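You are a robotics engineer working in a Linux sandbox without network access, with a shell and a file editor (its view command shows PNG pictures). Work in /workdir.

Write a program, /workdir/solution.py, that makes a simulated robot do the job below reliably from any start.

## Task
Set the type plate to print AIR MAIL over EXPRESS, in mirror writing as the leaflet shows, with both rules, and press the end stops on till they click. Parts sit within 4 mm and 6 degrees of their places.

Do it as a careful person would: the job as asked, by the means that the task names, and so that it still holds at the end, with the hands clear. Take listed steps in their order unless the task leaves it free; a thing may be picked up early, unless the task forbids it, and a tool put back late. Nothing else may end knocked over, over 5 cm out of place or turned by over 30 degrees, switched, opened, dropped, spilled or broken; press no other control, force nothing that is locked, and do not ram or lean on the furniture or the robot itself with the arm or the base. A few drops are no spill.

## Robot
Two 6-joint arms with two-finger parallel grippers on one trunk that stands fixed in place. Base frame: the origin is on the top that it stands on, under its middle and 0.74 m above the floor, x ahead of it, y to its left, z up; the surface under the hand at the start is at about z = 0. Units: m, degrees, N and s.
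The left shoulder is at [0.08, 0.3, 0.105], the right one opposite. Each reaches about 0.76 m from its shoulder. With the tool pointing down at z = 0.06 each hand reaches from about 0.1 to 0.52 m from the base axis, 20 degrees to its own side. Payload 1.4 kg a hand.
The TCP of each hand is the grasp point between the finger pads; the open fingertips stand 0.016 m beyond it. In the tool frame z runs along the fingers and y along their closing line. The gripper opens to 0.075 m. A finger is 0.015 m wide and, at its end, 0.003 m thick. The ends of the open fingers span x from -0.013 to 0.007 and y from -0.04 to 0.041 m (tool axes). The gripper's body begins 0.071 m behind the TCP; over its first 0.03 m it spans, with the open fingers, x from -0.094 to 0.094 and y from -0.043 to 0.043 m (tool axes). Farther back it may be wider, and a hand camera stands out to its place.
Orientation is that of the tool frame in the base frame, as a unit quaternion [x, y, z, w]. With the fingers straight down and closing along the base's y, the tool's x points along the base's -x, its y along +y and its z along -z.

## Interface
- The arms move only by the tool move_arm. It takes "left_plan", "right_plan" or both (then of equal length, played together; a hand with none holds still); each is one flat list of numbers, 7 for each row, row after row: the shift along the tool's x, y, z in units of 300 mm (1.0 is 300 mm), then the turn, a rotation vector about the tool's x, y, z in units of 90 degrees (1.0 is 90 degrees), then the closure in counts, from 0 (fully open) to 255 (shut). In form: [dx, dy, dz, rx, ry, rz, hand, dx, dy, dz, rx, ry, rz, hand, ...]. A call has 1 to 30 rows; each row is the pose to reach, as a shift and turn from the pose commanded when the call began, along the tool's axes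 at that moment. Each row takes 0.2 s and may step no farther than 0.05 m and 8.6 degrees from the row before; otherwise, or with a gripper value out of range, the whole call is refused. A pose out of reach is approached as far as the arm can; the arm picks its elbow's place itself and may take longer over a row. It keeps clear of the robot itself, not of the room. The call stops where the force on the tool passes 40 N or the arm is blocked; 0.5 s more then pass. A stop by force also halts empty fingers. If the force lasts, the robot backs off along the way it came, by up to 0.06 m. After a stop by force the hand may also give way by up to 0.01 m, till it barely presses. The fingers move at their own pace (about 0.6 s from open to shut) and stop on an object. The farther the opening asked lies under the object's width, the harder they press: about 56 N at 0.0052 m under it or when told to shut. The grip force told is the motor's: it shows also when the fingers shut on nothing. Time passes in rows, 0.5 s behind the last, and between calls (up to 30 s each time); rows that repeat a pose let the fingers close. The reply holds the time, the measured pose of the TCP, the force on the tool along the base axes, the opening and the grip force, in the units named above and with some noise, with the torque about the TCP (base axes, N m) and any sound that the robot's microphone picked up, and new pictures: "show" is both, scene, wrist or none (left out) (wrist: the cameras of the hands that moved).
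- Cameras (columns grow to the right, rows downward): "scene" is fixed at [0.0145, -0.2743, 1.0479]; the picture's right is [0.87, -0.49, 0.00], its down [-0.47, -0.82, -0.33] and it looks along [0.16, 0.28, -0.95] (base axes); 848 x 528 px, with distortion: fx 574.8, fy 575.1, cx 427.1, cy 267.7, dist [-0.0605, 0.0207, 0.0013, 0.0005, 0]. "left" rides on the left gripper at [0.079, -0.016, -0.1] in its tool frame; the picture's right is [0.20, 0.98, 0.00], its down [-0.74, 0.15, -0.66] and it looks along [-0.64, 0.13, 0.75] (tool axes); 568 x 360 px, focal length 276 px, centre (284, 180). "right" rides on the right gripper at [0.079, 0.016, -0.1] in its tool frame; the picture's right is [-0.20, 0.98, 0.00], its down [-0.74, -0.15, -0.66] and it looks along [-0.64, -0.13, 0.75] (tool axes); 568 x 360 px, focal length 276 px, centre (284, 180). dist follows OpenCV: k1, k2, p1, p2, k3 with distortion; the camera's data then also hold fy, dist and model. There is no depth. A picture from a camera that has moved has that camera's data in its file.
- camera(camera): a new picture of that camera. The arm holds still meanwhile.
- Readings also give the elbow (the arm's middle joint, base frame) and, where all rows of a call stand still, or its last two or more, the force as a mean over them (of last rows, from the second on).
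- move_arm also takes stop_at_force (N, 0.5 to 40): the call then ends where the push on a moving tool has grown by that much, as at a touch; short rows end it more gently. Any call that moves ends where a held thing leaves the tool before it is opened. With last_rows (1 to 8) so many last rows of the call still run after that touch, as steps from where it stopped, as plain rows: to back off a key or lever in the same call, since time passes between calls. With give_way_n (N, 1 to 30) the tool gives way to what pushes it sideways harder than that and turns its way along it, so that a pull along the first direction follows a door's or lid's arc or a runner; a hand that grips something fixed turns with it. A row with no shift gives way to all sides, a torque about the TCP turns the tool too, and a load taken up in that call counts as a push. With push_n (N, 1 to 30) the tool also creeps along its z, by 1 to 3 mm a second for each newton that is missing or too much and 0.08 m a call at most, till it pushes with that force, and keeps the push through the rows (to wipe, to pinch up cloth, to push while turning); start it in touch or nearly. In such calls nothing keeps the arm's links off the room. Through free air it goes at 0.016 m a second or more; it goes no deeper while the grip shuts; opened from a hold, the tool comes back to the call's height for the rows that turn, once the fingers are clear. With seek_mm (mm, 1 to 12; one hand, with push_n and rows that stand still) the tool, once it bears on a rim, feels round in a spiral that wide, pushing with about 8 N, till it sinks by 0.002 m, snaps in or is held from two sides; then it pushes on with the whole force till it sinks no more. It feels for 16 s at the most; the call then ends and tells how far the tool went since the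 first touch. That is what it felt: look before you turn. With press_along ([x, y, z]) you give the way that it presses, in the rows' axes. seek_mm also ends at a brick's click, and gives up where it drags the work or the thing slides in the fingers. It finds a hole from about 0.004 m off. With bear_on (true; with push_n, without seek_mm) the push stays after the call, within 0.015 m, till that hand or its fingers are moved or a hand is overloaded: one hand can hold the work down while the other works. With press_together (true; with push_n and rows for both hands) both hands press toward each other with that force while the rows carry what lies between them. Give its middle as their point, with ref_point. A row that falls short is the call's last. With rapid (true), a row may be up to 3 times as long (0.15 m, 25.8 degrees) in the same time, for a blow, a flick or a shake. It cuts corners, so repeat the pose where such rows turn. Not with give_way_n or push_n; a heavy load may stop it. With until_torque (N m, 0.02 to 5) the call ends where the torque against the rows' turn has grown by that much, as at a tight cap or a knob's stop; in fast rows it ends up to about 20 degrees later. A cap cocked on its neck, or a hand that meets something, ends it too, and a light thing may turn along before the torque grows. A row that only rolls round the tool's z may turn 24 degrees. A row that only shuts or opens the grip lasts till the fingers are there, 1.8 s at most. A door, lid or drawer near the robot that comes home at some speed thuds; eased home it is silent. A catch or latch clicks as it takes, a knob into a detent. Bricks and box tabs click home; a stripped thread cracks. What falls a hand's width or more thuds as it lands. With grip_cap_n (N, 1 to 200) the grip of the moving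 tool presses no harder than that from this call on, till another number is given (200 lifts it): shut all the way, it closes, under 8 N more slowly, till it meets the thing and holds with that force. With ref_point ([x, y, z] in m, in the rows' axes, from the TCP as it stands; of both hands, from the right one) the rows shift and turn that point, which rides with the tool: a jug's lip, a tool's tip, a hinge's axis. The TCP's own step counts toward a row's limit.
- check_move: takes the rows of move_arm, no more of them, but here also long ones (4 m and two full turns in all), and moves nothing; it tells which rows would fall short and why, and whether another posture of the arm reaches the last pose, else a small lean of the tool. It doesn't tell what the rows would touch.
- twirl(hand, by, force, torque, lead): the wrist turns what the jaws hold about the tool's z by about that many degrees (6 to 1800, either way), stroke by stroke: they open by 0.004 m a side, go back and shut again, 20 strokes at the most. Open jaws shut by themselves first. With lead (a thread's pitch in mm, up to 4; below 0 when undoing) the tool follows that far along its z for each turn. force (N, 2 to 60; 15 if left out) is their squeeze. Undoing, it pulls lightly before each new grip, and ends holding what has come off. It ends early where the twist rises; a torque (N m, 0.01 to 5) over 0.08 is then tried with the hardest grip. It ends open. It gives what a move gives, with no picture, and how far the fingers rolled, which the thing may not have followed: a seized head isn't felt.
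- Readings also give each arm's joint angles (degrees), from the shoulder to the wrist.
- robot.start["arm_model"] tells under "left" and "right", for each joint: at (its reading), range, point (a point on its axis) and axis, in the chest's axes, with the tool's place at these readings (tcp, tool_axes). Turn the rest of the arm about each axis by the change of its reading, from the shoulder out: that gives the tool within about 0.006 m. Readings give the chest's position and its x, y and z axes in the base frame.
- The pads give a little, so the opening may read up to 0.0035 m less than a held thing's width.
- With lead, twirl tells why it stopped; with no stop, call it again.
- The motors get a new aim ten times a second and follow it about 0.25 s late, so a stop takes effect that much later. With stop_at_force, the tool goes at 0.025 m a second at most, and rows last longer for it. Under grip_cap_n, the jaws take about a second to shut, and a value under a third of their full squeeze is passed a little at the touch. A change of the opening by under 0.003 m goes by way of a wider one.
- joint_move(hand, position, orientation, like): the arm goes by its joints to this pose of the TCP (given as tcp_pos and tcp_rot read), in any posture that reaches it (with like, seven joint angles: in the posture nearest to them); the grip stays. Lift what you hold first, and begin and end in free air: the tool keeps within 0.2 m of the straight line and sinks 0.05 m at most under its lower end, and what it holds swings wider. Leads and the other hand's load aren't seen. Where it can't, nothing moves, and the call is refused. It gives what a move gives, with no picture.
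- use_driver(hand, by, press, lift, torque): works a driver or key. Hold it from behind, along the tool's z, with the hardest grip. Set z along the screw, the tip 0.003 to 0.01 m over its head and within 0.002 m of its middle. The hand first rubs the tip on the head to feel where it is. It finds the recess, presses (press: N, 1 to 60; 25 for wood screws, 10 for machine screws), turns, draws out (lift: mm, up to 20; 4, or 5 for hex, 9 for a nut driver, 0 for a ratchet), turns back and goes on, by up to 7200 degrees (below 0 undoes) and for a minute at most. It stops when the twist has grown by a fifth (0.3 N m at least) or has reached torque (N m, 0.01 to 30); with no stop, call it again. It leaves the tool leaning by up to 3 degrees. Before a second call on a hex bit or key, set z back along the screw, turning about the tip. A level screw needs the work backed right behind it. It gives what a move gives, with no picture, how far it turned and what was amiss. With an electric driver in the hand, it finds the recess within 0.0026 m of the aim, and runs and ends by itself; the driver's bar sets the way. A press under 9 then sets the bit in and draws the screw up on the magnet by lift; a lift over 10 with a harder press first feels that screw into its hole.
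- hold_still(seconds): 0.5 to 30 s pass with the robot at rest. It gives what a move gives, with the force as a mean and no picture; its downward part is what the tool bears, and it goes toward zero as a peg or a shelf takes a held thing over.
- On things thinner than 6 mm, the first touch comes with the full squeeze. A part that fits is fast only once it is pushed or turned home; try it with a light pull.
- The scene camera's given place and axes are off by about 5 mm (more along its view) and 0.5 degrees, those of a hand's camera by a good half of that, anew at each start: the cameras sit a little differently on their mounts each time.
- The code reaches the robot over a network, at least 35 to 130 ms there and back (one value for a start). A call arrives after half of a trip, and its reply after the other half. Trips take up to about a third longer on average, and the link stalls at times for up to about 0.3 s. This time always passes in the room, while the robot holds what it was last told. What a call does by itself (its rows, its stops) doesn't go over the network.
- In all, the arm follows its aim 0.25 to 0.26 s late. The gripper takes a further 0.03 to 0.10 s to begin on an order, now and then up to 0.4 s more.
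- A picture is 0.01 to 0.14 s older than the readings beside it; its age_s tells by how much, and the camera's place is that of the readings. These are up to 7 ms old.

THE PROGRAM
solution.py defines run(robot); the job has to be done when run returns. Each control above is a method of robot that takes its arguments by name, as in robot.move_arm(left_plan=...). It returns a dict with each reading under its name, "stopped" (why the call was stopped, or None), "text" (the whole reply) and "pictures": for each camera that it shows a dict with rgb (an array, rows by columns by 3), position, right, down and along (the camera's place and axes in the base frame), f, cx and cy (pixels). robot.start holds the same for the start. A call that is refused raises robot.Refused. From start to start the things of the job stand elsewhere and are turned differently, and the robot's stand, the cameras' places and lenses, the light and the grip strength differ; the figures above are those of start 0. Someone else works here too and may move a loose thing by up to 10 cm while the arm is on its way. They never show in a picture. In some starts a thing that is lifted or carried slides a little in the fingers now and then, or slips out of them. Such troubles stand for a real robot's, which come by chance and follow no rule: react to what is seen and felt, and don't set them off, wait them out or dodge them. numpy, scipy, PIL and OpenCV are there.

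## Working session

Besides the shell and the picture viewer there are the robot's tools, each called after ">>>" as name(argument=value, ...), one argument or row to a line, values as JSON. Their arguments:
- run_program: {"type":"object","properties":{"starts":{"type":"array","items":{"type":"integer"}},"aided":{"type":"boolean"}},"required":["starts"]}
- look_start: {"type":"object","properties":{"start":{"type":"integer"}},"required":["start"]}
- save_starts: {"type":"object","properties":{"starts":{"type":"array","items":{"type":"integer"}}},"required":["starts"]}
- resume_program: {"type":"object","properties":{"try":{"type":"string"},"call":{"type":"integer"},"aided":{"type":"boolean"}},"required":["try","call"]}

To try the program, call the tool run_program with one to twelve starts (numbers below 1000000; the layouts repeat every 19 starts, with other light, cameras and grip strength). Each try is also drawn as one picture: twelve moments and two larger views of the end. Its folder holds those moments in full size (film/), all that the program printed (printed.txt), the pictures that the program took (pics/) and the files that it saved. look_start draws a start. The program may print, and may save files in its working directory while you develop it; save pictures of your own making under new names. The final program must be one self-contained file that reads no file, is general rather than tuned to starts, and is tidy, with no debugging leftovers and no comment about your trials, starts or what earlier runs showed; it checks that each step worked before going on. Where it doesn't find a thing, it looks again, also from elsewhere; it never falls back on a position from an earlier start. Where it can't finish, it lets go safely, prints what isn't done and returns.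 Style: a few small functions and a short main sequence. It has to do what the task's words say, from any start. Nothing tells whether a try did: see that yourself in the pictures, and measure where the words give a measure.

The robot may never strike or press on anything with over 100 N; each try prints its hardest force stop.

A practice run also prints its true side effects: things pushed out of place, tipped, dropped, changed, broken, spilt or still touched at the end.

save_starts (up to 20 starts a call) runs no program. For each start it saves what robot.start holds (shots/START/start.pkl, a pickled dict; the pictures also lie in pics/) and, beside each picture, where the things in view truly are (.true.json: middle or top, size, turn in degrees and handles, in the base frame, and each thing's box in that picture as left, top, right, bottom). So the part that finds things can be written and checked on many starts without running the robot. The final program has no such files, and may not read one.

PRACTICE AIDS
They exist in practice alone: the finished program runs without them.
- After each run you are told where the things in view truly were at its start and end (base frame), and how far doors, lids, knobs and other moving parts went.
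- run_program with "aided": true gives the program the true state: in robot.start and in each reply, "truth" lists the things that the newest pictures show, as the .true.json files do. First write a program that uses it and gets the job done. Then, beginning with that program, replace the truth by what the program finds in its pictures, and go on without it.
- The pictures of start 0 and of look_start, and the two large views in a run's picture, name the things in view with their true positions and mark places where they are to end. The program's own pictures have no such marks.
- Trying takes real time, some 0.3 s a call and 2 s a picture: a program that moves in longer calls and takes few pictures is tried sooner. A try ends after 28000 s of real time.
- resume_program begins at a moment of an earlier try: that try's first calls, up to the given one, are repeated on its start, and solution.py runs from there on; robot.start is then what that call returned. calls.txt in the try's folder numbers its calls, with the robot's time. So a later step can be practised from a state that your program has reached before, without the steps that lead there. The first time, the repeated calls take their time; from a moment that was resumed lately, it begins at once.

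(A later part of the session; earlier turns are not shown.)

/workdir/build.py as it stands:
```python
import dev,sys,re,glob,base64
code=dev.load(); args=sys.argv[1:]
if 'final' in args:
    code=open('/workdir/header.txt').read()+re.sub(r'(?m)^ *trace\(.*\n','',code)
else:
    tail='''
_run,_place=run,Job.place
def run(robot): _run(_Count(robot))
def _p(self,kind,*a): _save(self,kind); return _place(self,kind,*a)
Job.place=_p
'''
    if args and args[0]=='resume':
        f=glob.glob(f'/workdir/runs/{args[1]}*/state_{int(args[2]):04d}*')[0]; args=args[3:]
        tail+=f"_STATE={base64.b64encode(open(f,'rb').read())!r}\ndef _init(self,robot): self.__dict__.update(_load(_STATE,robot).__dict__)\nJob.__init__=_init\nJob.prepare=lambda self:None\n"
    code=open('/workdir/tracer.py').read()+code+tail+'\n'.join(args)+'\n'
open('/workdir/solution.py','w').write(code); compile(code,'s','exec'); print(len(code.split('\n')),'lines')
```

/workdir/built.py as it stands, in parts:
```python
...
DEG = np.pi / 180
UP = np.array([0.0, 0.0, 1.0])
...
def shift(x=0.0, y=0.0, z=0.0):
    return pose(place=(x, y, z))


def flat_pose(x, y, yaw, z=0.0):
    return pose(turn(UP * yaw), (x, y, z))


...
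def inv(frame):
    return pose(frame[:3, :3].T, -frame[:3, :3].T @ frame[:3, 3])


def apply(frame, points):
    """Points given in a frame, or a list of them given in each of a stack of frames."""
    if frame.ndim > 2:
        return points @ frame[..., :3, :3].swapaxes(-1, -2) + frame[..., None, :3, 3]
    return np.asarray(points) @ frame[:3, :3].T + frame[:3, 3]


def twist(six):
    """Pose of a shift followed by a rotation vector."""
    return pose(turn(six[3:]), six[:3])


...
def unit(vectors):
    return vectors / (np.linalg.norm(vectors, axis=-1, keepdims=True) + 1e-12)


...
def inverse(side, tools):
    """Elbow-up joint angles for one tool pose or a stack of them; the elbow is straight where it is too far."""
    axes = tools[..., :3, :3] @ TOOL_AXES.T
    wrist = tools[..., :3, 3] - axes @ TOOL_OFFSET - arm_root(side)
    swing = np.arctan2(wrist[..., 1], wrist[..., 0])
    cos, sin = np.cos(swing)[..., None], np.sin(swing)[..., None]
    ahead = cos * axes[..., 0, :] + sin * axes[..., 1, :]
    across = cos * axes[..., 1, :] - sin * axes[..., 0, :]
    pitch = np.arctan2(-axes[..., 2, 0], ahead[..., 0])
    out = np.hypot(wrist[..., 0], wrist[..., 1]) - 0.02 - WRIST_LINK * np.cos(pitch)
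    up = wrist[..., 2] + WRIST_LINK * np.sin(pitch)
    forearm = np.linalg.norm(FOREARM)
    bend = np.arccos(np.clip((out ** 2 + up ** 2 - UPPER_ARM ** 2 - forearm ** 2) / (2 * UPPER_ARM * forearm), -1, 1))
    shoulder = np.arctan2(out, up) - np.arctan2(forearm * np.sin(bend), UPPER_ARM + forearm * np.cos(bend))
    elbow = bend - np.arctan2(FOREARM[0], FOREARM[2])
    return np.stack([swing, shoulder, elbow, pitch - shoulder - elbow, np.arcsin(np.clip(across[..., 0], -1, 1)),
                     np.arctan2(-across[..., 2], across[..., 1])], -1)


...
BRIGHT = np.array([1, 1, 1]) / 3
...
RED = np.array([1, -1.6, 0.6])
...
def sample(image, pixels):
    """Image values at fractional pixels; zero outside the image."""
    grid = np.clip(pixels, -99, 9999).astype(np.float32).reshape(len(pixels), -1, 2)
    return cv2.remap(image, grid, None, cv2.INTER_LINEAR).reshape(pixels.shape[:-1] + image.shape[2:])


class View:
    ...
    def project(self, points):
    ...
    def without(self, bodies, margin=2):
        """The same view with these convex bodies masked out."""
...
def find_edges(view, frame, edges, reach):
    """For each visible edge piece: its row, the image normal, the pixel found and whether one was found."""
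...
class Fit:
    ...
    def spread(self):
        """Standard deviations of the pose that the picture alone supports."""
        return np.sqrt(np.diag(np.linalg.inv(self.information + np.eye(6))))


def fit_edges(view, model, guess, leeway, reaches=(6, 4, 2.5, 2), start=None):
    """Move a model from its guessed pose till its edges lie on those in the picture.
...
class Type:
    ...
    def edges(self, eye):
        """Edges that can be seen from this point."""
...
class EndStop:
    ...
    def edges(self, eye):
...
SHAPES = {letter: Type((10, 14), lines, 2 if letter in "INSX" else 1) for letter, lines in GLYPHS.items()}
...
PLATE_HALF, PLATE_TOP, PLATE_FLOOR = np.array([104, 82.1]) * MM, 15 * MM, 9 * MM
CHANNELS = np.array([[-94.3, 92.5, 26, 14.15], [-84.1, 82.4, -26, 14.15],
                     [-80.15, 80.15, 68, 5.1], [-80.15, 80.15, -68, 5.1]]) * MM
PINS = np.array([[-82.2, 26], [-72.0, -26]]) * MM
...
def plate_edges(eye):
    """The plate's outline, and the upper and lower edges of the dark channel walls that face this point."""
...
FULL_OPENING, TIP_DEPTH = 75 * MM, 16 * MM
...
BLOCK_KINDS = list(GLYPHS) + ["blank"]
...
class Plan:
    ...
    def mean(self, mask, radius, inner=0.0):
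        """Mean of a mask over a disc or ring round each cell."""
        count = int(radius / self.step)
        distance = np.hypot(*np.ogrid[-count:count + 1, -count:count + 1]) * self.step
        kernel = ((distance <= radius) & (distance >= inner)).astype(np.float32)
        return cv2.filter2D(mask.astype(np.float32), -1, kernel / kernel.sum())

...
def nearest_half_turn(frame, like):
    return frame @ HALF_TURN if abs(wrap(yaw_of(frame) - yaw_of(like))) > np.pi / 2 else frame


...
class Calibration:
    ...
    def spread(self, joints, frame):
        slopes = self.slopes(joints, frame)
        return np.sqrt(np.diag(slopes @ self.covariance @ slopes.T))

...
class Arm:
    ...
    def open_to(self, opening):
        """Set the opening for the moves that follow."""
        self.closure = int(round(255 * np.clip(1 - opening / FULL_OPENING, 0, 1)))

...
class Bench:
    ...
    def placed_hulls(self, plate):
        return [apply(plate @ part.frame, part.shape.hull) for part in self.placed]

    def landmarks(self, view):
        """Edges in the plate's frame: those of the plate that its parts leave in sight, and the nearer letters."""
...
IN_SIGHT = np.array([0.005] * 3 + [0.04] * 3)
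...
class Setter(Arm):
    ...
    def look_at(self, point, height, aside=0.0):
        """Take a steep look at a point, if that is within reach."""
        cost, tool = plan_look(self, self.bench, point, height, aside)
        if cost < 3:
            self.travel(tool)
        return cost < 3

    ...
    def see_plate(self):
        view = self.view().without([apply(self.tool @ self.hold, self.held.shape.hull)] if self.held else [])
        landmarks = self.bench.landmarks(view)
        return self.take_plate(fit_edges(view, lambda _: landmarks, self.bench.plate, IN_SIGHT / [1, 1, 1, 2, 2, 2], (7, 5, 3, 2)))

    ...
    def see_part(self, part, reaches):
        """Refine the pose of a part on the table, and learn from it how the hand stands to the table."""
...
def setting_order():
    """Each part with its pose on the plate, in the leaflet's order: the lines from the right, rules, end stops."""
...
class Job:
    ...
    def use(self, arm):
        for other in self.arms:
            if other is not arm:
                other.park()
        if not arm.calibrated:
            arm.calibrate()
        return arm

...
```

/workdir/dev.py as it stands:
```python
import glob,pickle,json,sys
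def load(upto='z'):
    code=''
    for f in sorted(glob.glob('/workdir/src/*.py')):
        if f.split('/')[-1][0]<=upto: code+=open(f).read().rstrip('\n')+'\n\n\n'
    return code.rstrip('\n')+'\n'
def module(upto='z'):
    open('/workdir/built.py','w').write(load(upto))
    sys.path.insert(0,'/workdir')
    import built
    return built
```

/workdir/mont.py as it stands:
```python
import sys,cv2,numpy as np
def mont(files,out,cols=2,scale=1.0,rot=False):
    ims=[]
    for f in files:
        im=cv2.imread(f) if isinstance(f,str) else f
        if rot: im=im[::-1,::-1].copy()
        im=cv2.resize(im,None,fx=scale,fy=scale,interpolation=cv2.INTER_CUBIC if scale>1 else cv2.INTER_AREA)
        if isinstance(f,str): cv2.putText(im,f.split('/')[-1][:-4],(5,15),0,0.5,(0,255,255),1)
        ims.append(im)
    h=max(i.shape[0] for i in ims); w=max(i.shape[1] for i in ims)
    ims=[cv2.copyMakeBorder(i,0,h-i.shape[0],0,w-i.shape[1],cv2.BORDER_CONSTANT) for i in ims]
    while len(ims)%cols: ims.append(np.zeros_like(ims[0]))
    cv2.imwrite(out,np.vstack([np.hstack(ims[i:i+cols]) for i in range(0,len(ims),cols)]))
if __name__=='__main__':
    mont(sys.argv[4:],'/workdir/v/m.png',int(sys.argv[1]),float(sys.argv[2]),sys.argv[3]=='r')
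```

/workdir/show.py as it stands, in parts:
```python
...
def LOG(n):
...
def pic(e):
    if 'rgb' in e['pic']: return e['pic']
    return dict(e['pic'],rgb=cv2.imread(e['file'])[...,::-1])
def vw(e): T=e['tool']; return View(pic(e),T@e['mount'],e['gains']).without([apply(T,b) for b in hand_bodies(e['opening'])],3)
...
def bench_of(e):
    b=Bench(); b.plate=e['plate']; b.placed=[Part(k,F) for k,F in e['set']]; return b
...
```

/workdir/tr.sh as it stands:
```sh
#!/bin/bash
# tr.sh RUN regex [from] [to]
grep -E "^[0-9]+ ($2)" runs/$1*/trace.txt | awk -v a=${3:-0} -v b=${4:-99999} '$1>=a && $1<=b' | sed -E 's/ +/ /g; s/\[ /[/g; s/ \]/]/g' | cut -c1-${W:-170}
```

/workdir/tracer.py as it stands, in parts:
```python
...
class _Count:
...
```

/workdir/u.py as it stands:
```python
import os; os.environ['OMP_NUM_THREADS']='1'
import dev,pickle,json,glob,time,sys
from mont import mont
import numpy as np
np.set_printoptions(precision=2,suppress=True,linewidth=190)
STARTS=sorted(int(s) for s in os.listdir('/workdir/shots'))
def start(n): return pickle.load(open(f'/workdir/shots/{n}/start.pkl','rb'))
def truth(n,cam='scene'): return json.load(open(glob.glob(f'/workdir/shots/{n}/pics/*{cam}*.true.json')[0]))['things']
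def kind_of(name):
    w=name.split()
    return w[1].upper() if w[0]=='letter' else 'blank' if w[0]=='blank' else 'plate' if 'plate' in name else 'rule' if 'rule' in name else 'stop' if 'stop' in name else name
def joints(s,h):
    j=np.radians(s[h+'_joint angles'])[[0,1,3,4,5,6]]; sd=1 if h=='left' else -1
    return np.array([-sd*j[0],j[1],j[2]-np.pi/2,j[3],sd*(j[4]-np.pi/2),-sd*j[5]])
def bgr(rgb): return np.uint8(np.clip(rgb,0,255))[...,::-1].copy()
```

```bash
cd /workdir && W=190 ./tr.sh 024 "peck|wiggle|seek"; grep -iE "heard|seek|felt|sank|touch" runs/024*/texts.txt | cut -c1-300
```

```text
16 peck L t=842.3 (0, 0) [0.1 0.5 15.3] [-0.2 -0. 12.] [-0.2, -0.9, 6.0]
18 wiggle L t=849.0 [0.3 0.4 12.] [0.4, -0.3, 5.5]
33 peck L t=859.8 (-1, 0) [0. 0.6 16.2] [0.3 0.9 12.] [0.4, 0.6, 2.8]
35 wiggle L t=866.5 [1.4 1. 12.] [-0.2, 0.7, 3.7]
50 peck L t=877.4 (-1, -1) [-1.4 -1.7 14.] [-2. -0.8 7.2] [0.8, -1.1, 0.3]
65 peck L t=888.2 (0, -1) [-1.3 -1.1 15.] [-0.3 0.2 12.] [0.4, -1.1, 5.0]
67 wiggle L t=894.9 [0. 0.6 12.1] [0.6, -1.0, 4.4]
82 peck L t=905.8 (1, -1) [1. -3.9 14.2] [1.4 -3.2 12.1] [0.5, 0.7, 3.3]
84 wiggle L t=912.4 [1.5 -2.8 12.] [0.7, -0.5, 3.3]
95 peck L t=920.8 (1, 0) [1.4 0.2 14.5] [1.3 0.6 12.] [-0.4, -1.0, 5.5]
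97 wiggle L t=927.4 [1.6 1.2 12.] [0.1, -0.7, 3.2]
104 peck L t=933.4 (1, 1) [1.2 1. 15.8] [1.5 1.2 12.] [1.2, -0.5, 2.9]
106 wiggle L t=940.1 [1.6 1.4 11.9] [0.7, -0.4, 3.9]
115 peck L t=947.2 (0, 1) [-0.3 1.1 14.9] [-0.3 1.2 12.] [0.6, -0.7, 5.0]
117 wiggle L t=953.9 [0.3 1.5 12.1] [0.3, -0.7, 3.1]
128 peck L t=962.4 (-1, 1) [-1.2 0.6 14.1] [-0.8 1.1 11.9] [1.2, -0.6, 5.1]
130 wiggle L t=969.0 [-0.4 0.9 12.] [0.2, -1.1, 5.4]
137 peck L t=975.1 (-2, 0) [-2.2 -0.3 15.7] [-0.7 1.8 12.] [0.7, 0.5, 3.3]
139 wiggle L t=981.7 [-0.3 2.2 12.] [0.4, -0.3, 2.9]
148 peck L t=989.0 (-2, -1) [-1.8 -0.9 15.5] [-1.8 -0.8 9.7] [0.8, -0.7, -0.2]
153 peck L t=993.7 (0, 0) [0.1 0.5 20.9] [0.6 0.8 12.8] [0.7, -0.2, 0.6]
155 wiggle L t=1000.3 [1.7 -1.7 12.] [0.1, 0.2, 0.9]
170 peck L t=1011.1 (-0.5, -0.5) [-0.2 -0.4 16.3] [1.1 1. 12.] [-0.4, 0.6, 1.1]
172 wiggle L t=1017.8 [1.8 0.9 11.9] [0.1, 0.2, 1.5]
183 peck L t=1026.2 (-1, 0) [-1.2 0.4 16.3] [-1.7 -0.2 9.7] [-0.4, -0.2, 0.4]
190 peck L t=1032.1 (0, -0.5) [0.2 -0.2 16.8] [1.1 0.3 12.] [1.0, 0.7, 1.8]
192 wiggle L t=1038.7 [1.7 0.1 11.9] [1.4, -0.1, 1.9]
202 seek L t=1062.7 (1.5, 1, 6) 17.20 [1. 1.4 14.1] [2.9 3.3 12. 4.3 -0.1 1.2] [0.7, 0.7, 8.7] False
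210 seek L t=1086.1 (1.5, 1, 9) 17.20 [1.4 1.3 15.] [3.4 3.3 12. 4.3 -0.5 1.1] [0.7, 2.3, 7.4] False
220 seek L t=1110.8 (-1.5, 1.5, 6) 17.20 [-1.4 1. 14.4] [1.1 2.7 12.4 5. -1.7 1.9] [1.6, 0.5, 8.8] False
230 seek L t=1135.7 (0, -2, 9) 17.20 [0.3 -2. 14.5] [3.1 0.1 11.9 4.9 -1. 2.4] [1.2, 1.1, 7.9] False
111 #200 move_arm time_s: 1062.7 | left joints allow a turn about the tool's z of: [70.0, -180.0] | the left tool went since the first touch: [-0.0004, -0.0015, 0.0]
117 #208 move_arm time_s: 1086.1 | left joints allow a turn about the tool's z of: [60.0, -180.0] | the left tool went since the first touch: [-0.0005, -0.0017, -0.0001]
124 #218 move_arm time_s: 1110.8 | left joints allow a turn about the tool's z of: [60.0, -180.0] | the left tool went since the first touch: [-0.0004, -0.0018, 0.0001]
131 #228 move_arm time_s: 1135.7 | left joints allow a turn about the tool's z of: [70.0, -180.0] | the left tool went since the first touch: [-0.0002, -0.0017, -0.0002]
```

```bash
cd /workdir && cat > t32.py <<'E'
from show import *
ims=[]
for run,idx in (('023',(7,11,13,59,63,93,97)),('024',(11,))):
    L=LOG(run)
    for i in idx:
        e=L[i]; v=vw(e); v2=v.without([apply(e['tool']@e['H'],SHAPES['stop'].hull)]); lm=bench_of(e).landmarks(v2)
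        f=fit_edges(v2,lambda _:lm,e['plate'],IN_SIGHT/[1,1,1,2,2,2],(7,5,3,2)); P=f.frame
        print(run,i,f.hits,f.share,f.spread()*U)
        for pin in PINS:
            c=v.project(apply(P,np.r_[pin,0.015])); x0,y0=np.int32(c)-22
            if x0<0 or y0<0 or x0>520 or y0>310: continue
            S=7; im=cv2.resize(bgr(pic(e)['rgb'][y0:y0+44,x0:x0+44]*e['gains']*1.6),None,fx=S,fy=S,interpolation=cv2.INTER_CUBIC)
            a=np.arange(12)*np.pi/6
            for z in (0.009,0.021):
                for p in v.project(apply(P,np.c_[pin[0]+.003*np.cos(a),pin[1]+.003*np.sin(a),z+0*a])):
                    cv2.circle(im,tuple(np.int32((p-[x0,y0]+.5)*S).tolist()),1,(0,255,0) if z>.01 else (0,255,255),-1)
            cv2.putText(im,f'{run} {i} {e["h"]} {pin[1]*1000:.0f}',(5,15),0,.5,(0,255,255),1); ims.append(im)
mont(ims,'v/m.png',5)
E
python3 t32.py
```

```text
023 7 58 0.8529411764705882 [0.18 0.23 0.21 0.31 0.13 0.22]
023 11 56 0.875 [0.17 0.22 0.2  0.28 0.13 0.2 ]
023 13 47 0.8392857142857143 [0.19 0.25 0.25 0.33 0.19 0.25]
023 59 46 0.6388888888888888 [0.25 0.15 0.48 0.2  0.2  0.18]
023 63 50 0.7936507936507936 [0.23 0.13 0.4  0.17 0.18 0.16]
023 93 64 0.9014084507042254 [0.16 0.11 0.2  0.24 0.19 0.11]
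023 97 61 0.9242424242424242 [0.15 0.11 0.2  0.22 0.16 0.11]
024 11 56 0.8484848484848485 [0.17 0.21 0.19 0.26 0.12 0.19]
```

View /workdir/v/m.png

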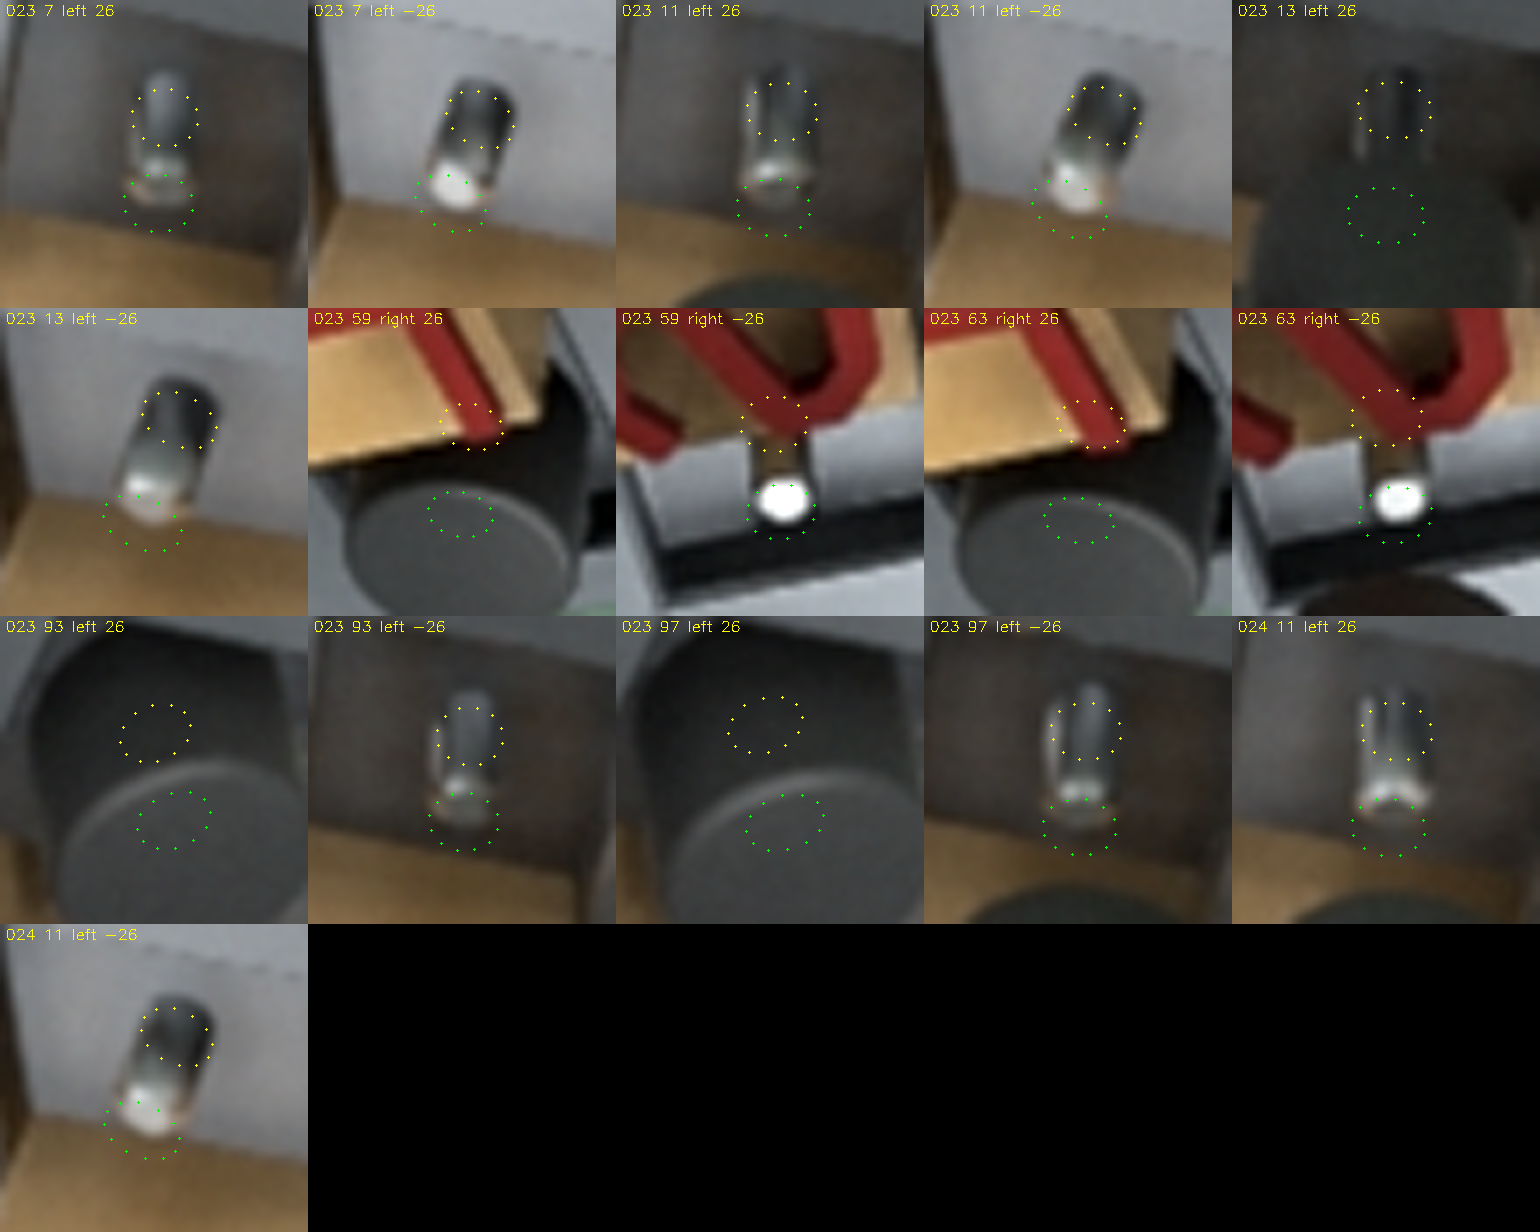

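```bash
cd /workdir && python3 - <<'E'
import json
t=json.load(open('shots/0/pics/000_scene.true.json')) if __import__('os').path.exists('shots/0/pics/000_scene.true.json') else None
import glob
f=glob.glob('shots/0/**/*scene*.true.json',recursive=True)[0]; t=json.load(open(f))
print(type(t), t.keys() if isinstance(t,dict) else len(t))
x=t if isinstance(t,list) else [v for v in t.values() if isinstance(v,list)][0]
for e in x[:3]: print(json.dumps(e)[:400])
E
cat > e3.py <<'E'
def run(robot):
    job=Job(_Count(robot)); b=job.bench; T=[]
    r=robot.camera(camera="scene"); T.append(r.get('truth'))
    for arm in job.arms:
        job.use(arm); arm.open_to(FULL_OPENING)
        for (u,v) in ((-0.07,0),(0,0),(0.07,0),(-0.04,0.05),(-0.04,-0.05)):
            for h,aside in ((0.075,0),(0.07,60*DEG),(0.07,-60*DEG),(0.065,100*DEG),(0.065,-100*DEG))[:5 if v==0 else 3]:
                if arm.look_at(apply(b.plate,(u,v,0)),h,aside):
                    try: arm.see_plate()
                    except Setback: pass
                    T.append(arm.reply.get('truth'))
        for p in b.parts:
            if p.kind=='stop':
                for aside in (0,60*DEG,-60*DEG):
                    if arm.look_at(p.place,0.07,aside): arm.see_part(p,(10,6,4,2))
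    _pk.dump(T,open('truth.pkl','wb'))
E
python3 build.py resume 019_start0 418 "$(cat e3.py)"
```

```text
<class 'dict'> dict_keys(['time_s', 'things'])
{"name": "type plate", "centre": [0.31, 0.0, 0.011], "size": [0.208, 0.164, 0.021], "yaw": -90.0, "tilt": 0, "foot_top_z": [0.0, 0.021], "box": [423, 192, 552, 322]}
{"name": "letter a type block", "centre": [0.433, 0.103, 0.012], "size": [0.02, 0.028, 0.023], "yaw": -48.0, "tilt": 0, "foot_top_z": [0.0, 0.023], "box": [505, 176, 519, 194]}
{"name": "letter i type block", "centre": [0.332, -0.412, 0.012], "size": [0.02, 0.028, 0.023], "yaw": 22.0, "tilt": 0, "foot_top_z": [0.0, 0.023], "box": [608, 432, 631, 451]}
1630 lines
```

>>> resume_program(
  try="runs/019_start0",
  call=418,
  aided=true,
)

```text
start 0: the program ran to its end; ended at 1099 s after 74 calls; force stops 0; side effects: none; picture: runs/025_start0/film.png
truly, at the start (base frame, m): type plate middle [0.31, 0.0, 0.011], turned -90.0 degrees; letter a type block middle [0.433, 0.103, 0.012], turned -48.0 degrees; letter i type block middle [0.332, -0.412, 0.012], turned 22.0 degrees; letter r type block middle [0.269, 0.234, 0.012], turned -133.0 degrees; blank type block middle [0.427, -0.328, 0.01], turned 73.0 degrees; letter m type block middle [0.19, 0.047, 0.012], turned 34.0 degrees; letter a type block middle [0.419, 0.274, 0.012], turned -14.0 degrees; letter i type block middle [0.467, 0.351, 0.012], turned -58.0 degrees; letter l type block middle [0.232, 0.163, 0.012], turned -139.0 degrees; letter e type block middle [0.382, -0.359, 0.012], turned -10.0 degrees; letter x type block middle [0.453, 0.017, 0.012], turned 150.0 degrees; letter p type block middle [0.173, -0.117, 0.012], turned 129.0 degrees; letter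 r type block middle [0.255, 0.359, 0.012], turned -62.0 degrees; letter e type block middle [0.501, -0.072, 0.012], turned 25.0 degrees; letter s type block middle [0.225, -0.23, 0.012], turned 123.0 degrees; letter s type block middle [0.397, -0.23, 0.012], turned 25.0 degrees
truly, at the end (base frame, m): type plate middle [0.31, 0.0, 0.011], turned -90.0 degrees; letter a type block middle [0.336, -0.082, 0.021], turned -90.0 degrees; letter i type block middle [0.336, -0.062, 0.021], turned 90.0 degrees; letter r type block middle [0.284, -0.012, 0.021], turned -90.0 degrees; blank type block middle [0.336, -0.022, 0.019], turned 90.0 degrees; letter m type block middle [0.336, -0.002, 0.021], turned -90.0 degrees; letter a type block middle [0.336, 0.018, 0.021], turned -90.0 degrees; letter i type block middle [0.336, 0.038, 0.021], turned -90.0 degrees; letter l type block middle [0.336, 0.058, 0.021], turned -90.0 degrees; letter e type block middle [0.284, -0.072, 0.021], turned -90.0 degrees; letter x type block middle [0.284, -0.052, 0.021], turned 90.0 degrees; letter p type block middle [0.284, -0.032, 0.021], turned -90.0 degrees; letter r type block middle [0.336, -0.042, 0.021], turned -90.0 degrees; letter e type block middle [0.284, 0.008, 0.021], turned -90.0 degrees; letter s type block middle [0.284, 0.029, 0.021], turned -90.0 degrees; letter s type block middle [0.284, 0.049, 0.021], turned 90.0 degrees
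```

```bash
cd /workdir && ls runs/025* | head && python3 - <<'E'
import pickle,numpy as np
T=pickle.load(open('runs/025_start0/truth.pkl','rb')); print(len(T))
t=T[0]; t=t if isinstance(t,list) else t.get('things',t)
for e in t: print(e['name'][:10],e['centre'],e['size'],e['yaw'],e['foot_top_z'])
E
W=150 ./tr.sh 025 "plate|part" | head -70
```

```text
calls.txt
film
film.png
log.pkl
pics
printed.txt
solution.py
texts.txt
trace.txt
truth.pkl
43
type plate [0.31, 0.0, 0.011] [0.208, 0.164, 0.021] -90.0 [0.0, 0.021]
letter a t [0.336, -0.082, 0.021] [0.02, 0.028, 0.023] -90.0 [0.009, 0.032]
letter i t [0.336, -0.062, 0.021] [0.02, 0.028, 0.023] 90.0 [0.009, 0.032]
letter r t [0.284, -0.012, 0.021] [0.02, 0.028, 0.023] -90.0 [0.009, 0.032]
blank type [0.336, -0.022, 0.019] [0.02, 0.028, 0.02] 90.0 [0.009, 0.029]
letter m t [0.336, -0.002, 0.021] [0.02, 0.028, 0.023] -90.0 [0.009, 0.032]
letter a t [0.336, 0.018, 0.021] [0.02, 0.028, 0.023] -90.0 [0.009, 0.032]
letter i t [0.336, 0.038, 0.021] [0.02, 0.028, 0.023] -90.0 [0.009, 0.032]
letter l t [0.336, 0.058, 0.021] [0.02, 0.028, 0.023] -90.0 [0.009, 0.032]
letter e t [0.284, -0.072, 0.021] [0.02, 0.028, 0.023] -90.0 [0.009, 0.032]
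letter x t [0.284, -0.052, 0.021] [0.02, 0.028, 0.023] 90.0 [0.009, 0.032]
letter p t [0.284, -0.032, 0.021] [0.02, 0.028, 0.023] -90.0 [0.009, 0.032]
letter r t [0.336, -0.042, 0.021] [0.02, 0.028, 0.023] -90.0 [0.009, 0.032]
letter e t [0.284, 0.008, 0.021] [0.02, 0.028, 0.023] -90.0 [0.009, 0.032]
letter s t [0.284, 0.029, 0.021] [0.02, 0.028, 0.023] -90.0 [0.009, 0.032]
letter s t [0.284, 0.049, 0.021] [0.02, 0.028, 0.023] 90.0 [0.009, 0.032]
0 plate L t=825.9 79 0.75 0.57 [-2.6 0.8 1.4 0.4 -0.1 0.4]
1 plate L t=829.1 78 0.70 0.67 [-1.3 0.5 0.9 -0.2 0.2 0.4]
2 plate L t=833.8 87 0.74 0.74 [-0.9 0.2 1.9 -0.1 0.2 -0.3]
3 plate L t=840.2 69 0.75 0.67 [-0.4 0.2 0.7 0.3 0.3 -0.1]
4 plate L t=848.5 68 0.71 0.58 [-0.4 0.6 1. -0.2 0. -0.1]
5 plate L t=854.1 71 0.68 0.53 [-0.5 -0.5 0.8 -0.2 0.1 0.3]
6 plate L t=857.6 97 0.72 0.72 [-0.3 1.1 -0.3 -0. 1. 0.5]
7 plate L t=862.2 64 0.71 0.60 [0.8 -0.1 1.8 0.4 0.7 -0.7]
8 plate L t=868.7 78 0.76 0.66 [0.6 -0.6 0.3 -0. 0.5 -0.]
9 plate L t=877.9 69 0.64 0.56 [1.1 0.8 1.9 0.7 0.3 -0.5]
10 plate L t=883.5 51 0.75 0.74 [0.4 -0.5 0.4 0.7 1. 0.1]
11 plate L t=886.8 86 0.72 0.61 [-0.4 0.2 -0.4 0.1 0.4 -0.5]
12 plate L t=891.4 45 0.71 0.65 [1.1 -1.3 1.3 0. 1. -0.5]
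13 plate L t=897.8 76 0.78 0.67 [-0.6 -1. 0.4 -0.4 0.1 -0.2]
14 plate L t=906.1 59 0.67 0.53 [-0. 0.4 0.9 -0.8 1. -0.4]
15 plate L t=910.8 46 0.56 0.49 [-1.9 -1.3 0.6 -0.4 0.6 0.7]
16 plate L t=914.2 47 0.67 0.62 [-0.7 -0.8 -0.6 -0.1 0.9 0.1]
17 plate L t=918.9 67 0.77 0.70 [1.1 -2. -0.5 0.4 0.3 -0.3]
18 plate L t=921.7 88 0.70 0.61 [0.3 -1.9 0.7 -0.2 -0.4 -0.2]
19 plate L t=925.2 95 0.65 0.60 [-0.1 -0.2 -0.1 0.2 0.9 0.2]
20 plate L t=929.8 61 0.73 0.54 [0.8 -0.7 1.1 0.5 -0.2 -0.3]
21 part L t=933.3 stop(0.208,-0.360,0) 30 1.00 [0.5 2.6 1.4 -0.7 -0.1 -0.]
22 part L t=935.1 stop(0.208,-0.358,0) 30 1.00 [3.4 3.5 1.1 -0.6 0.4 -0.]
23 part L t=936.4 stop(0.212,-0.356,0) 30 1.00 [0.1 1. 1.5 -0.7 0.2 -0.]
24 part L t=941.0 stop(0.100,0.120,0) 28 0.93 [-1.6 1.9 2.3 0.2 0.2 0.]
25 part L t=943.7 stop(0.099,0.121,0) 30 1.00 [-1.7 -0.1 3.6 0.1 -0.9 0.]
26 part L t=948.4 stop(0.099,0.121,0) 28 0.93 [2.1 1.3 1.8 0.3 -0.2 0.]
27 plate R t=965.0 72 0.79 0.75 [-0.7 -2.4 1. 0.4 0.1 -0.3]
28 plate R t=967.9 61 0.69 0.62 [-1.6 -1.6 0.9 -0.2 -0.2 0.5]
29 plate R t=972.5 67 0.68 0.67 [-1.7 -3. 1.8 -0.3 -0.1 0.2]
30 plate R t=979.1 72 0.71 0.66 [-1.2 0.7 3.6 0.8 0.2 0.1]
31 plate R t=988.3 58 0.84 0.83 [-2.8 -2.3 1.6 1.3 1. 0.1]
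32 plate R t=993.0 87 0.76 0.74 [2.2 1. -0.6 -0.1 0.3 0.4]
33 plate R t=996.2 56 0.69 0.56 [2.2 0.9 1. 0.4 -0.1 -0.5]
34 plate R t=1001.5 83 0.66 0.62 [2.3 1.2 -0.2 0.2 0.3 0.2]
35 plate R t=1007.3 85 0.75 0.70 [0.1 0.7 -0.1 0.2 0.4 -0.2]
36 plate R t=1016.0 66 0.69 0.38 [0.8 0. 0.1 -0.1 -0.4 -0.2]
37 plate R t=1021.6 70 0.69 0.54 [1.3 -0.5 0.7 0.3 -0.3 0.2]
38 plate R t=1024.9 93 0.72 0.64 [-0.7 0.8 -0.3 0.2 -0. 0.1]
39 plate R t=1029.5 69 0.73 0.72 [1.1 1.4 -1.3 1.3 0.7 0.1]
40 plate R t=1036.0 61 0.59 0.48 [-0.2 -0.1 0.3 0.5 -0.3 -0.1]
41 plate R t=1045.2 54 0.81 0.80 [-1. -1. 2.2 0.2 1.6 -0.3]
42 plate R t=1050.8 59 0.89 0.88 [0.8 -0.6 1.6 -0.4 -0.2 0.6]
43 plate R t=1053.5 66 0.77 0.67 [-1.4 0.2 -0.5 -0. 0.3 -0.1]
44 plate R t=1058.1 48 0.57 0.54 [-0.1 -0.1 0.7 -0.3 0.1 0.]
45 plate R t=1061.6 81 0.74 0.71 [0.6 0. 0.1 0.1 0.3 -0.]
46 plate R t=1064.9 55 0.74 0.65 [0.6 1.2 0.6 0.2 0.2 -0.5]
47 plate R t=1069.5 72 0.65 0.58 [0.4 0.3 0.5 0.2 0.2 0.4]
48 part R t=1074.5 stop(0.211,-0.357,0) 30 1.00 [-4.4 2.2 3.6 -0.2 0.2 -0.]
49 part R t=1079.2 stop(0.207,-0.356,0) 30 1.00 [-1.1 -3.1 3.4 -0.1 0.1 -0.]
50 part R t=1083.8 stop(0.207,-0.358,0) 30 1.00 [0.1 3.9 3.7 -0.2 0.3 -0.]
51 part R t=1091.5 stop(0.100,0.121,0) 30 1.00 [0.5 -2.5 1.8 -0.5 0.1 -0.]
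52 part R t=1094.1 stop(0.101,0.120,0) 30 1.00 [3. -0.4 2.6 -0.2 -0.1 0.]
53 part R t=1099.4 stop(0.103,0.120,0) 29 1.00 [-4. 1. 0.8 -0.4 0.5 -0.]
```

```bash
cd /workdir && cat u.py | head -40; python3 - <<'E'
from show import *
for r in ('019_start0','019_start5','018_start5','018_start0','017'):
    L=LOG(r); print(r,[(e['n'],e['tag'],e.get('h','')[:1],len(e.get('set',[]))) for e in L[:22] if e['tag'] in('plate','part')])
E
```

```text
import os; os.environ['OMP_NUM_THREADS']='1'
import dev,pickle,json,glob,time,sys
from mont import mont
import numpy as np
np.set_printoptions(precision=2,suppress=True,linewidth=190)
STARTS=sorted(int(s) for s in os.listdir('/workdir/shots'))
def start(n): return pickle.load(open(f'/workdir/shots/{n}/start.pkl','rb'))
def truth(n,cam='scene'): return json.load(open(glob.glob(f'/workdir/shots/{n}/pics/*{cam}*.true.json')[0]))['things']
def kind_of(name):
    w=name.split()
    return w[1].upper() if w[0]=='letter' else 'blank' if w[0]=='blank' else 'plate' if 'plate' in name else 'rule' if 'rule' in name else 'stop' if 'stop' in name else name
def joints(s,h):
    j=np.radians(s[h+'_joint angles'])[[0,1,3,4,5,6]]; sd=1 if h=='left' else -1
    return np.array([-sd*j[0],j[1],j[2]-np.pi/2,j[3],sd*(j[4]-np.pi/2),-sd*j[5]])
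def bgr(rgb): return np.uint8(np.clip(rgb,0,255))[...,::-1].copy()
019_start0 [(4, 'plate', 'l', 0), (6, 'plate', 'l', 0), (8, 'plate', 'l', 0), (10, 'plate', 'r', 0), (12, 'plate', 'r', 0), (14, 'plate', 'r', 0), (16, 'part', 'l', 0), (17, 'part', 'l', 0), (18, 'part', 'l', 0)]
019_start5 [(4, 'plate', 'r', 0), (6, 'plate', 'r', 0), (8, 'plate', 'r', 0), (10, 'plate', 'l', 0), (12, 'plate', 'l', 0), (14, 'plate', 'l', 0), (16, 'part', 'r', 0), (17, 'part', 'r', 0), (18, 'part', 'r', 0)]
018_start5 [(4, 'plate', 'r', 0), (6, 'plate', 'r', 0), (8, 'plate', 'r', 0), (11, 'plate', 'l', 0), (13, 'plate', 'l', 0), (15, 'plate', 'l', 0), (16, 'part', 'l', 0), (17, 'part', 'l', 0), (18, 'part', 'l', 0)]
018_start0 [(4, 'plate', 'l', 0), (6, 'plate', 'l', 0), (8, 'plate', 'l', 0), (10, 'part', 'l', 0), (11, 'part', 'l', 0), (12, 'part', 'l', 0), (16, 'plate', 'l', 0), (18, 'plate', 'l', 0), (21, 'plate', 'l', 0)]
017 [(4, 'plate', 'l', 0), (6, 'plate', 'l', 0), (8, 'plate', 'l', 0), (10, 'part', 'l', 0), (11, 'part', 'l', 0), (12, 'part', 'l', 0), (16, 'plate', 'l', 0), (18, 'plate', 'l', 0), (21, 'plate', 'l', 0)]
```

```bash
cd /workdir && cat > t33.py <<'E'
from show import *
import scipy.sparse as sp, scipy.sparse.linalg as sl
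pics=[]
def tframe(t): return flat_pose(*t['centre'][:2],t['yaw']*DEG,t['foot_top_z'][0])
def add(run,idx,layout,loose):
    L=LOG(run); tr=truth(layout); P=tframe(tr[0])
    for i in idx:
        e=L[i]
        if e['tag']!='plate' or not e.get('file'): continue
        v=vw(e)
        if 'H' in e: v=v.without([apply(e['tool']@e['H'],SHAPES[e['kind']].hull)],4)
        b=bench_of(e)
        for p,(k,s) in zip(b.placed,setting_order()): p.frame=s
        lm=b.landmarks(v); f=fit_edges(v,lambda _:lm,e['plate'],3*IN_SIGHT,(7,5,3,2))
        if f.share<0.55 or f.hits<40: continue
        v.camera=inv(f.frame)@v.camera
        objs=[(('set',k),p.kind,p.frame) for k,p in enumerate(b.placed)]
        if loose:
            Q=nearest_half_turn(P,e['plate'])
            objs+=[((layout,t['name'],tuple(t['centre'])),kind_of(t['name']),inv(Q)@tframe(t)) for t in tr[1:] if kind_of(t['name']) in BLOCK_KINDS]
        pics.append(dict(v=v,objs=objs,hulls=b.placed_hulls(np.eye(4)),name=(run,i)))
add('025',range(48),0,False)
for r,l in (('019_start0',0),('019_start5',5),('018_start5',5)): add(r,range(16),l,True)
L=LOG('019_start0'); ii=[e['n'] for e in L if e['tag']=='plate' and e['n']>20 and len(e['set'])<15]; add('019_start0',ii[::4],0,False)
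print(len(pics))
par={}; X={}
def P(k,s):
    if k not in par: par[k]=(len(par),s); X[k]=0.
    return k
def plate_classes(rows):
    out=[]
    for r in rows:
        p=r[:3]; along=abs(r[3])>abs(r[4]); ax=1 if along else 0
        if abs(abs(p[ax])-PLATE_HALF[ax])<1e-4:
            n=np.eye(3)[ax]*np.sign(p[ax]); t='top' if p[2]>.005 else 'foot'
            out.append([(P(('ol',t,'out'),1e-3),n),(P(('ol',t,'z'),1e-3),UP),(P(('half',ax),2e-4),n)])
        else:
            c=np.abs(CHANNELS[:,2]-p[1]).argmin(); mid=[(CHANNELS[c,0]+CHANNELS[c,1])/2,CHANNELS[c,2]]; s=int(np.sign(p[ax]-mid[ax])); n=np.eye(3)[ax]*s; t='top' if p[2]>.012 else 'foot'
            key=('wall u',c if c<2 else 2,s if c<2 else 0) if ax==0 else ('wall v',int(c)//2,int(s*np.sign(mid[1])))
            out.append([(P(('w',t,'out'),2e-4),n),(P(('w',t,'z'),1e-3),UP),(P(key,1e-3),n)])
    return out
def block_classes(rows,kind):
    out=[]
    for r in rows:
        n=unit(r[6:9]*[1,1,0]); z=r[2]
        t=('ink top' if z>.022 else 'ink foot') if (r[9:]==RED).all() else 'near top' if (r[9:]==BRIGHT).all() else 'corner' if abs(r[5])>1e-4 else 'foot' if z<.001 else 'shoulder'
        if kind=='rule': t='rule '+t
        out.append([(P((t,'out'),1e-3),n),(P((t,'z'),1e-4 if t in('ink top','corner') else 3e-4),UP)])
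    return out
for it in range(6):
    I,J,V,R=[],[],[],[]; stat={}
    for n,pc in enumerate(pics):
        v=pc['v']; eye=v.camera[:3,3]; cam=[P(('cam',n,k),1.) for k in range(6)]
        rows=plate_edges(eye); rows=rows[sample(v.without(pc['hulls'],3).clear,v.project(rows[:,:3]))>.99]
        groups=[(None,np.eye(4),rows,plate_classes)]
        for key,kind,F in pc['objs']:
            ks=[P((key,k),s) for k,s in zip('xyr',(4e-4,4e-4 if key[0]!='set' else 1e-4,.005))]
            F=shift(X[ks[0]],X[ks[1]])@F@flat_pose(0,0,X[ks[2]]); le=apply(inv(F),eye)
            if unit(le)[2]<.5 or np.linalg.norm(le)>.3: continue
            r=SHAPES[kind].edges(le)
            if key[0]=='set': r=r[(r[:,9:]==RED).all(1)]
            if len(r): groups.append((ks,F,r,lambda q,kind=kind:block_classes(q,kind)))
        for ks,F,rows,cl in groups:
            if not len(rows): continue
            C=cl(rows); rows=np.c_[rows,np.arange(len(rows))].copy()
            for r,c in zip(rows,C): r[:3]+=sum(X[k]*d for k,d in c)
            e,nm,t,f=find_edges(v,F,rows,4 if it<2 else 2.5)
            if not f.any(): continue
            e,nm,t=e[f],nm[f],t[f]; w=apply(F,e[:,:3]); px=v.project(w); miss=((px-t)*nm).sum(1)
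            g=(((v.project(w+1e-5*np.eye(3)[:,None])-px)*nm).sum(2).T/1e-5)
            for r,m,gg,ww in zip(e,miss,g,w):
                wt=1/.4/np.sqrt(1+(m/(1 if it<2 else .5))**2); c=C[int(r[12])]; row=len(R); R.append(m*wt)
                ent=list(zip(cam,np.r_[gg,np.cross(ww,gg)]))+[(k,gg@F[:3,:3]@d) for k,d in c]
                if ks: ent+=list(zip(ks,[gg[0],gg[1],np.cross(ww-F[:3,3],gg)[2]]))
                for k,x in ent: I.append(row);J.append(par[k][0]);V.append(x*wt)
                stat.setdefault(c[0][0],[]).append(m)
    keys=list(par); A=sp.csr_matrix((V,(I,J)),shape=(len(R),len(keys))); pr=np.array([1/par[k][1]**2 for k in keys]); x0=np.array([X[k] for k in keys])
    H=(A.T@A).toarray()+np.diag(pr); d=-np.linalg.solve(H,A.T@np.array(R)+pr*x0)
    for k,dd in zip(keys,d): X[k]+=dd
    for n,pc in enumerate(pics):
        s=np.array([X[('cam',n,k)] for k in range(6)]); pc['v'].camera=inv(twist(s))@pc['v'].camera
        for k in range(6): X[('cam',n,k)]=0.
    print(it,len(R),np.sqrt(np.mean(np.square(R))))
S=np.sqrt(np.diag(np.linalg.inv(H)))
for k,s in zip(keys,S):
    if isinstance(k[0],str) and k[0]!='cam': print(k,f'{X[k]*1000:.2f} +- {s*1000:.2f}',(len(stat[k]),round(float(np.median(np.abs(stat[k]))),2)) if k in stat else '')
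print([round((s[0,3]+X.get((('set',k),'x'),0))*1000,1) for k,(_,s) in enumerate(setting_order()[:17])])
pickle.dump([(p['name'],p['v'].camera) for p in pics],open('ba.pkl','wb'))
E
time python3 t33.py
```

```text
90
0 17924 1.4177380534677928
1 18057 0.8791046144411107
2 17894 0.5827708028479003
3 17875 0.5648808462972125
4 17863 0.5600624875963446
5 17853 0.5559038619918637
('ol', 'top', 'out') -0.06 +- 0.14 (2792, 0.08)
('ol', 'top', 'z') 1.07 +- 0.08 
('half', 0) -0.07 +- 0.14 
('ol', 'foot', 'out') 0.06 +- 0.15 (240, 0.15)
('ol', 'foot', 'z') 2.40 +- 0.22 
('half', 1) 0.07 +- 0.14 
('w', 'top', 'out') 0.02 +- 0.13 (1923, 0.15)
('w', 'top', 'z') 0.91 +- 0.09 
('wall v', 0, 1) 0.00 +- 0.13 
('w', 'foot', 'out') -0.03 +- 0.13 (1826, 0.24)
('w', 'foot', 'z') 1.04 +- 0.09 
('wall v', 0, -1) -0.08 +- 0.13 
('ink foot', 'out') 0.18 +- 0.01 (4280, 0.19)
('ink foot', 'z') 1.70 +- 0.08 
('ink top', 'out') 0.05 +- 0.01 (4565, 0.18)
('ink top', 'z') -0.40 +- 0.08 
('rule ink top', 'out') -0.13 +- 0.02 (614, 0.31)
('rule ink top', 'z') 0.21 +- 0.09 
('rule ink foot', 'out') 0.27 +- 0.02 (585, 0.3)
('rule ink foot', 'z') 2.05 +- 0.09 
('wall u', np.int64(0), -1) 0.10 +- 0.14 
('wall u', np.int64(1), -1) 0.06 +- 0.14 
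('wall u', np.int64(0), 1) -0.27 +- 0.14 
('wall u', np.int64(1), 1) -0.11 +- 0.14 
('wall u', 2, 0) 0.05 +- 0.14 
('wall v', 1, 1) 0.07 +- 0.14 
('corner', 'out') 0.21 +- 0.02 (392, 0.14)
('corner', 'z') 0.00 +- 0.10 
('foot', 'out') 0.11 +- 0.04 (328, 0.14)
('foot', 'z') 0.06 +- 0.10 
('near top', 'out') 0.08 +- 0.05 (154, 0.11)
('near top', 'z') -0.23 +- 0.10 
('shoulder', 'out') 0.60 +- 0.05 (154, 0.14)
('shoulder', 'z') -0.71 +- 0.10 
[np.float64(82.3), np.float64(62.3), np.float64(42.4), np.float64(22.1), np.float64(2.4), np.float64(-17.5), np.float64(-37.5), np.float64(-57.5), np.float64(72.4), np.float64(52.3), np.float64(32.3), np.float64(12.3), np.float64(-7.8), np.float64(-28.7), np.float64(-49.1), np.float64(-0.2), np.float64(-0.0)]
real	0m15.542s
user	0m15.042s
sys	0m0.436s
```

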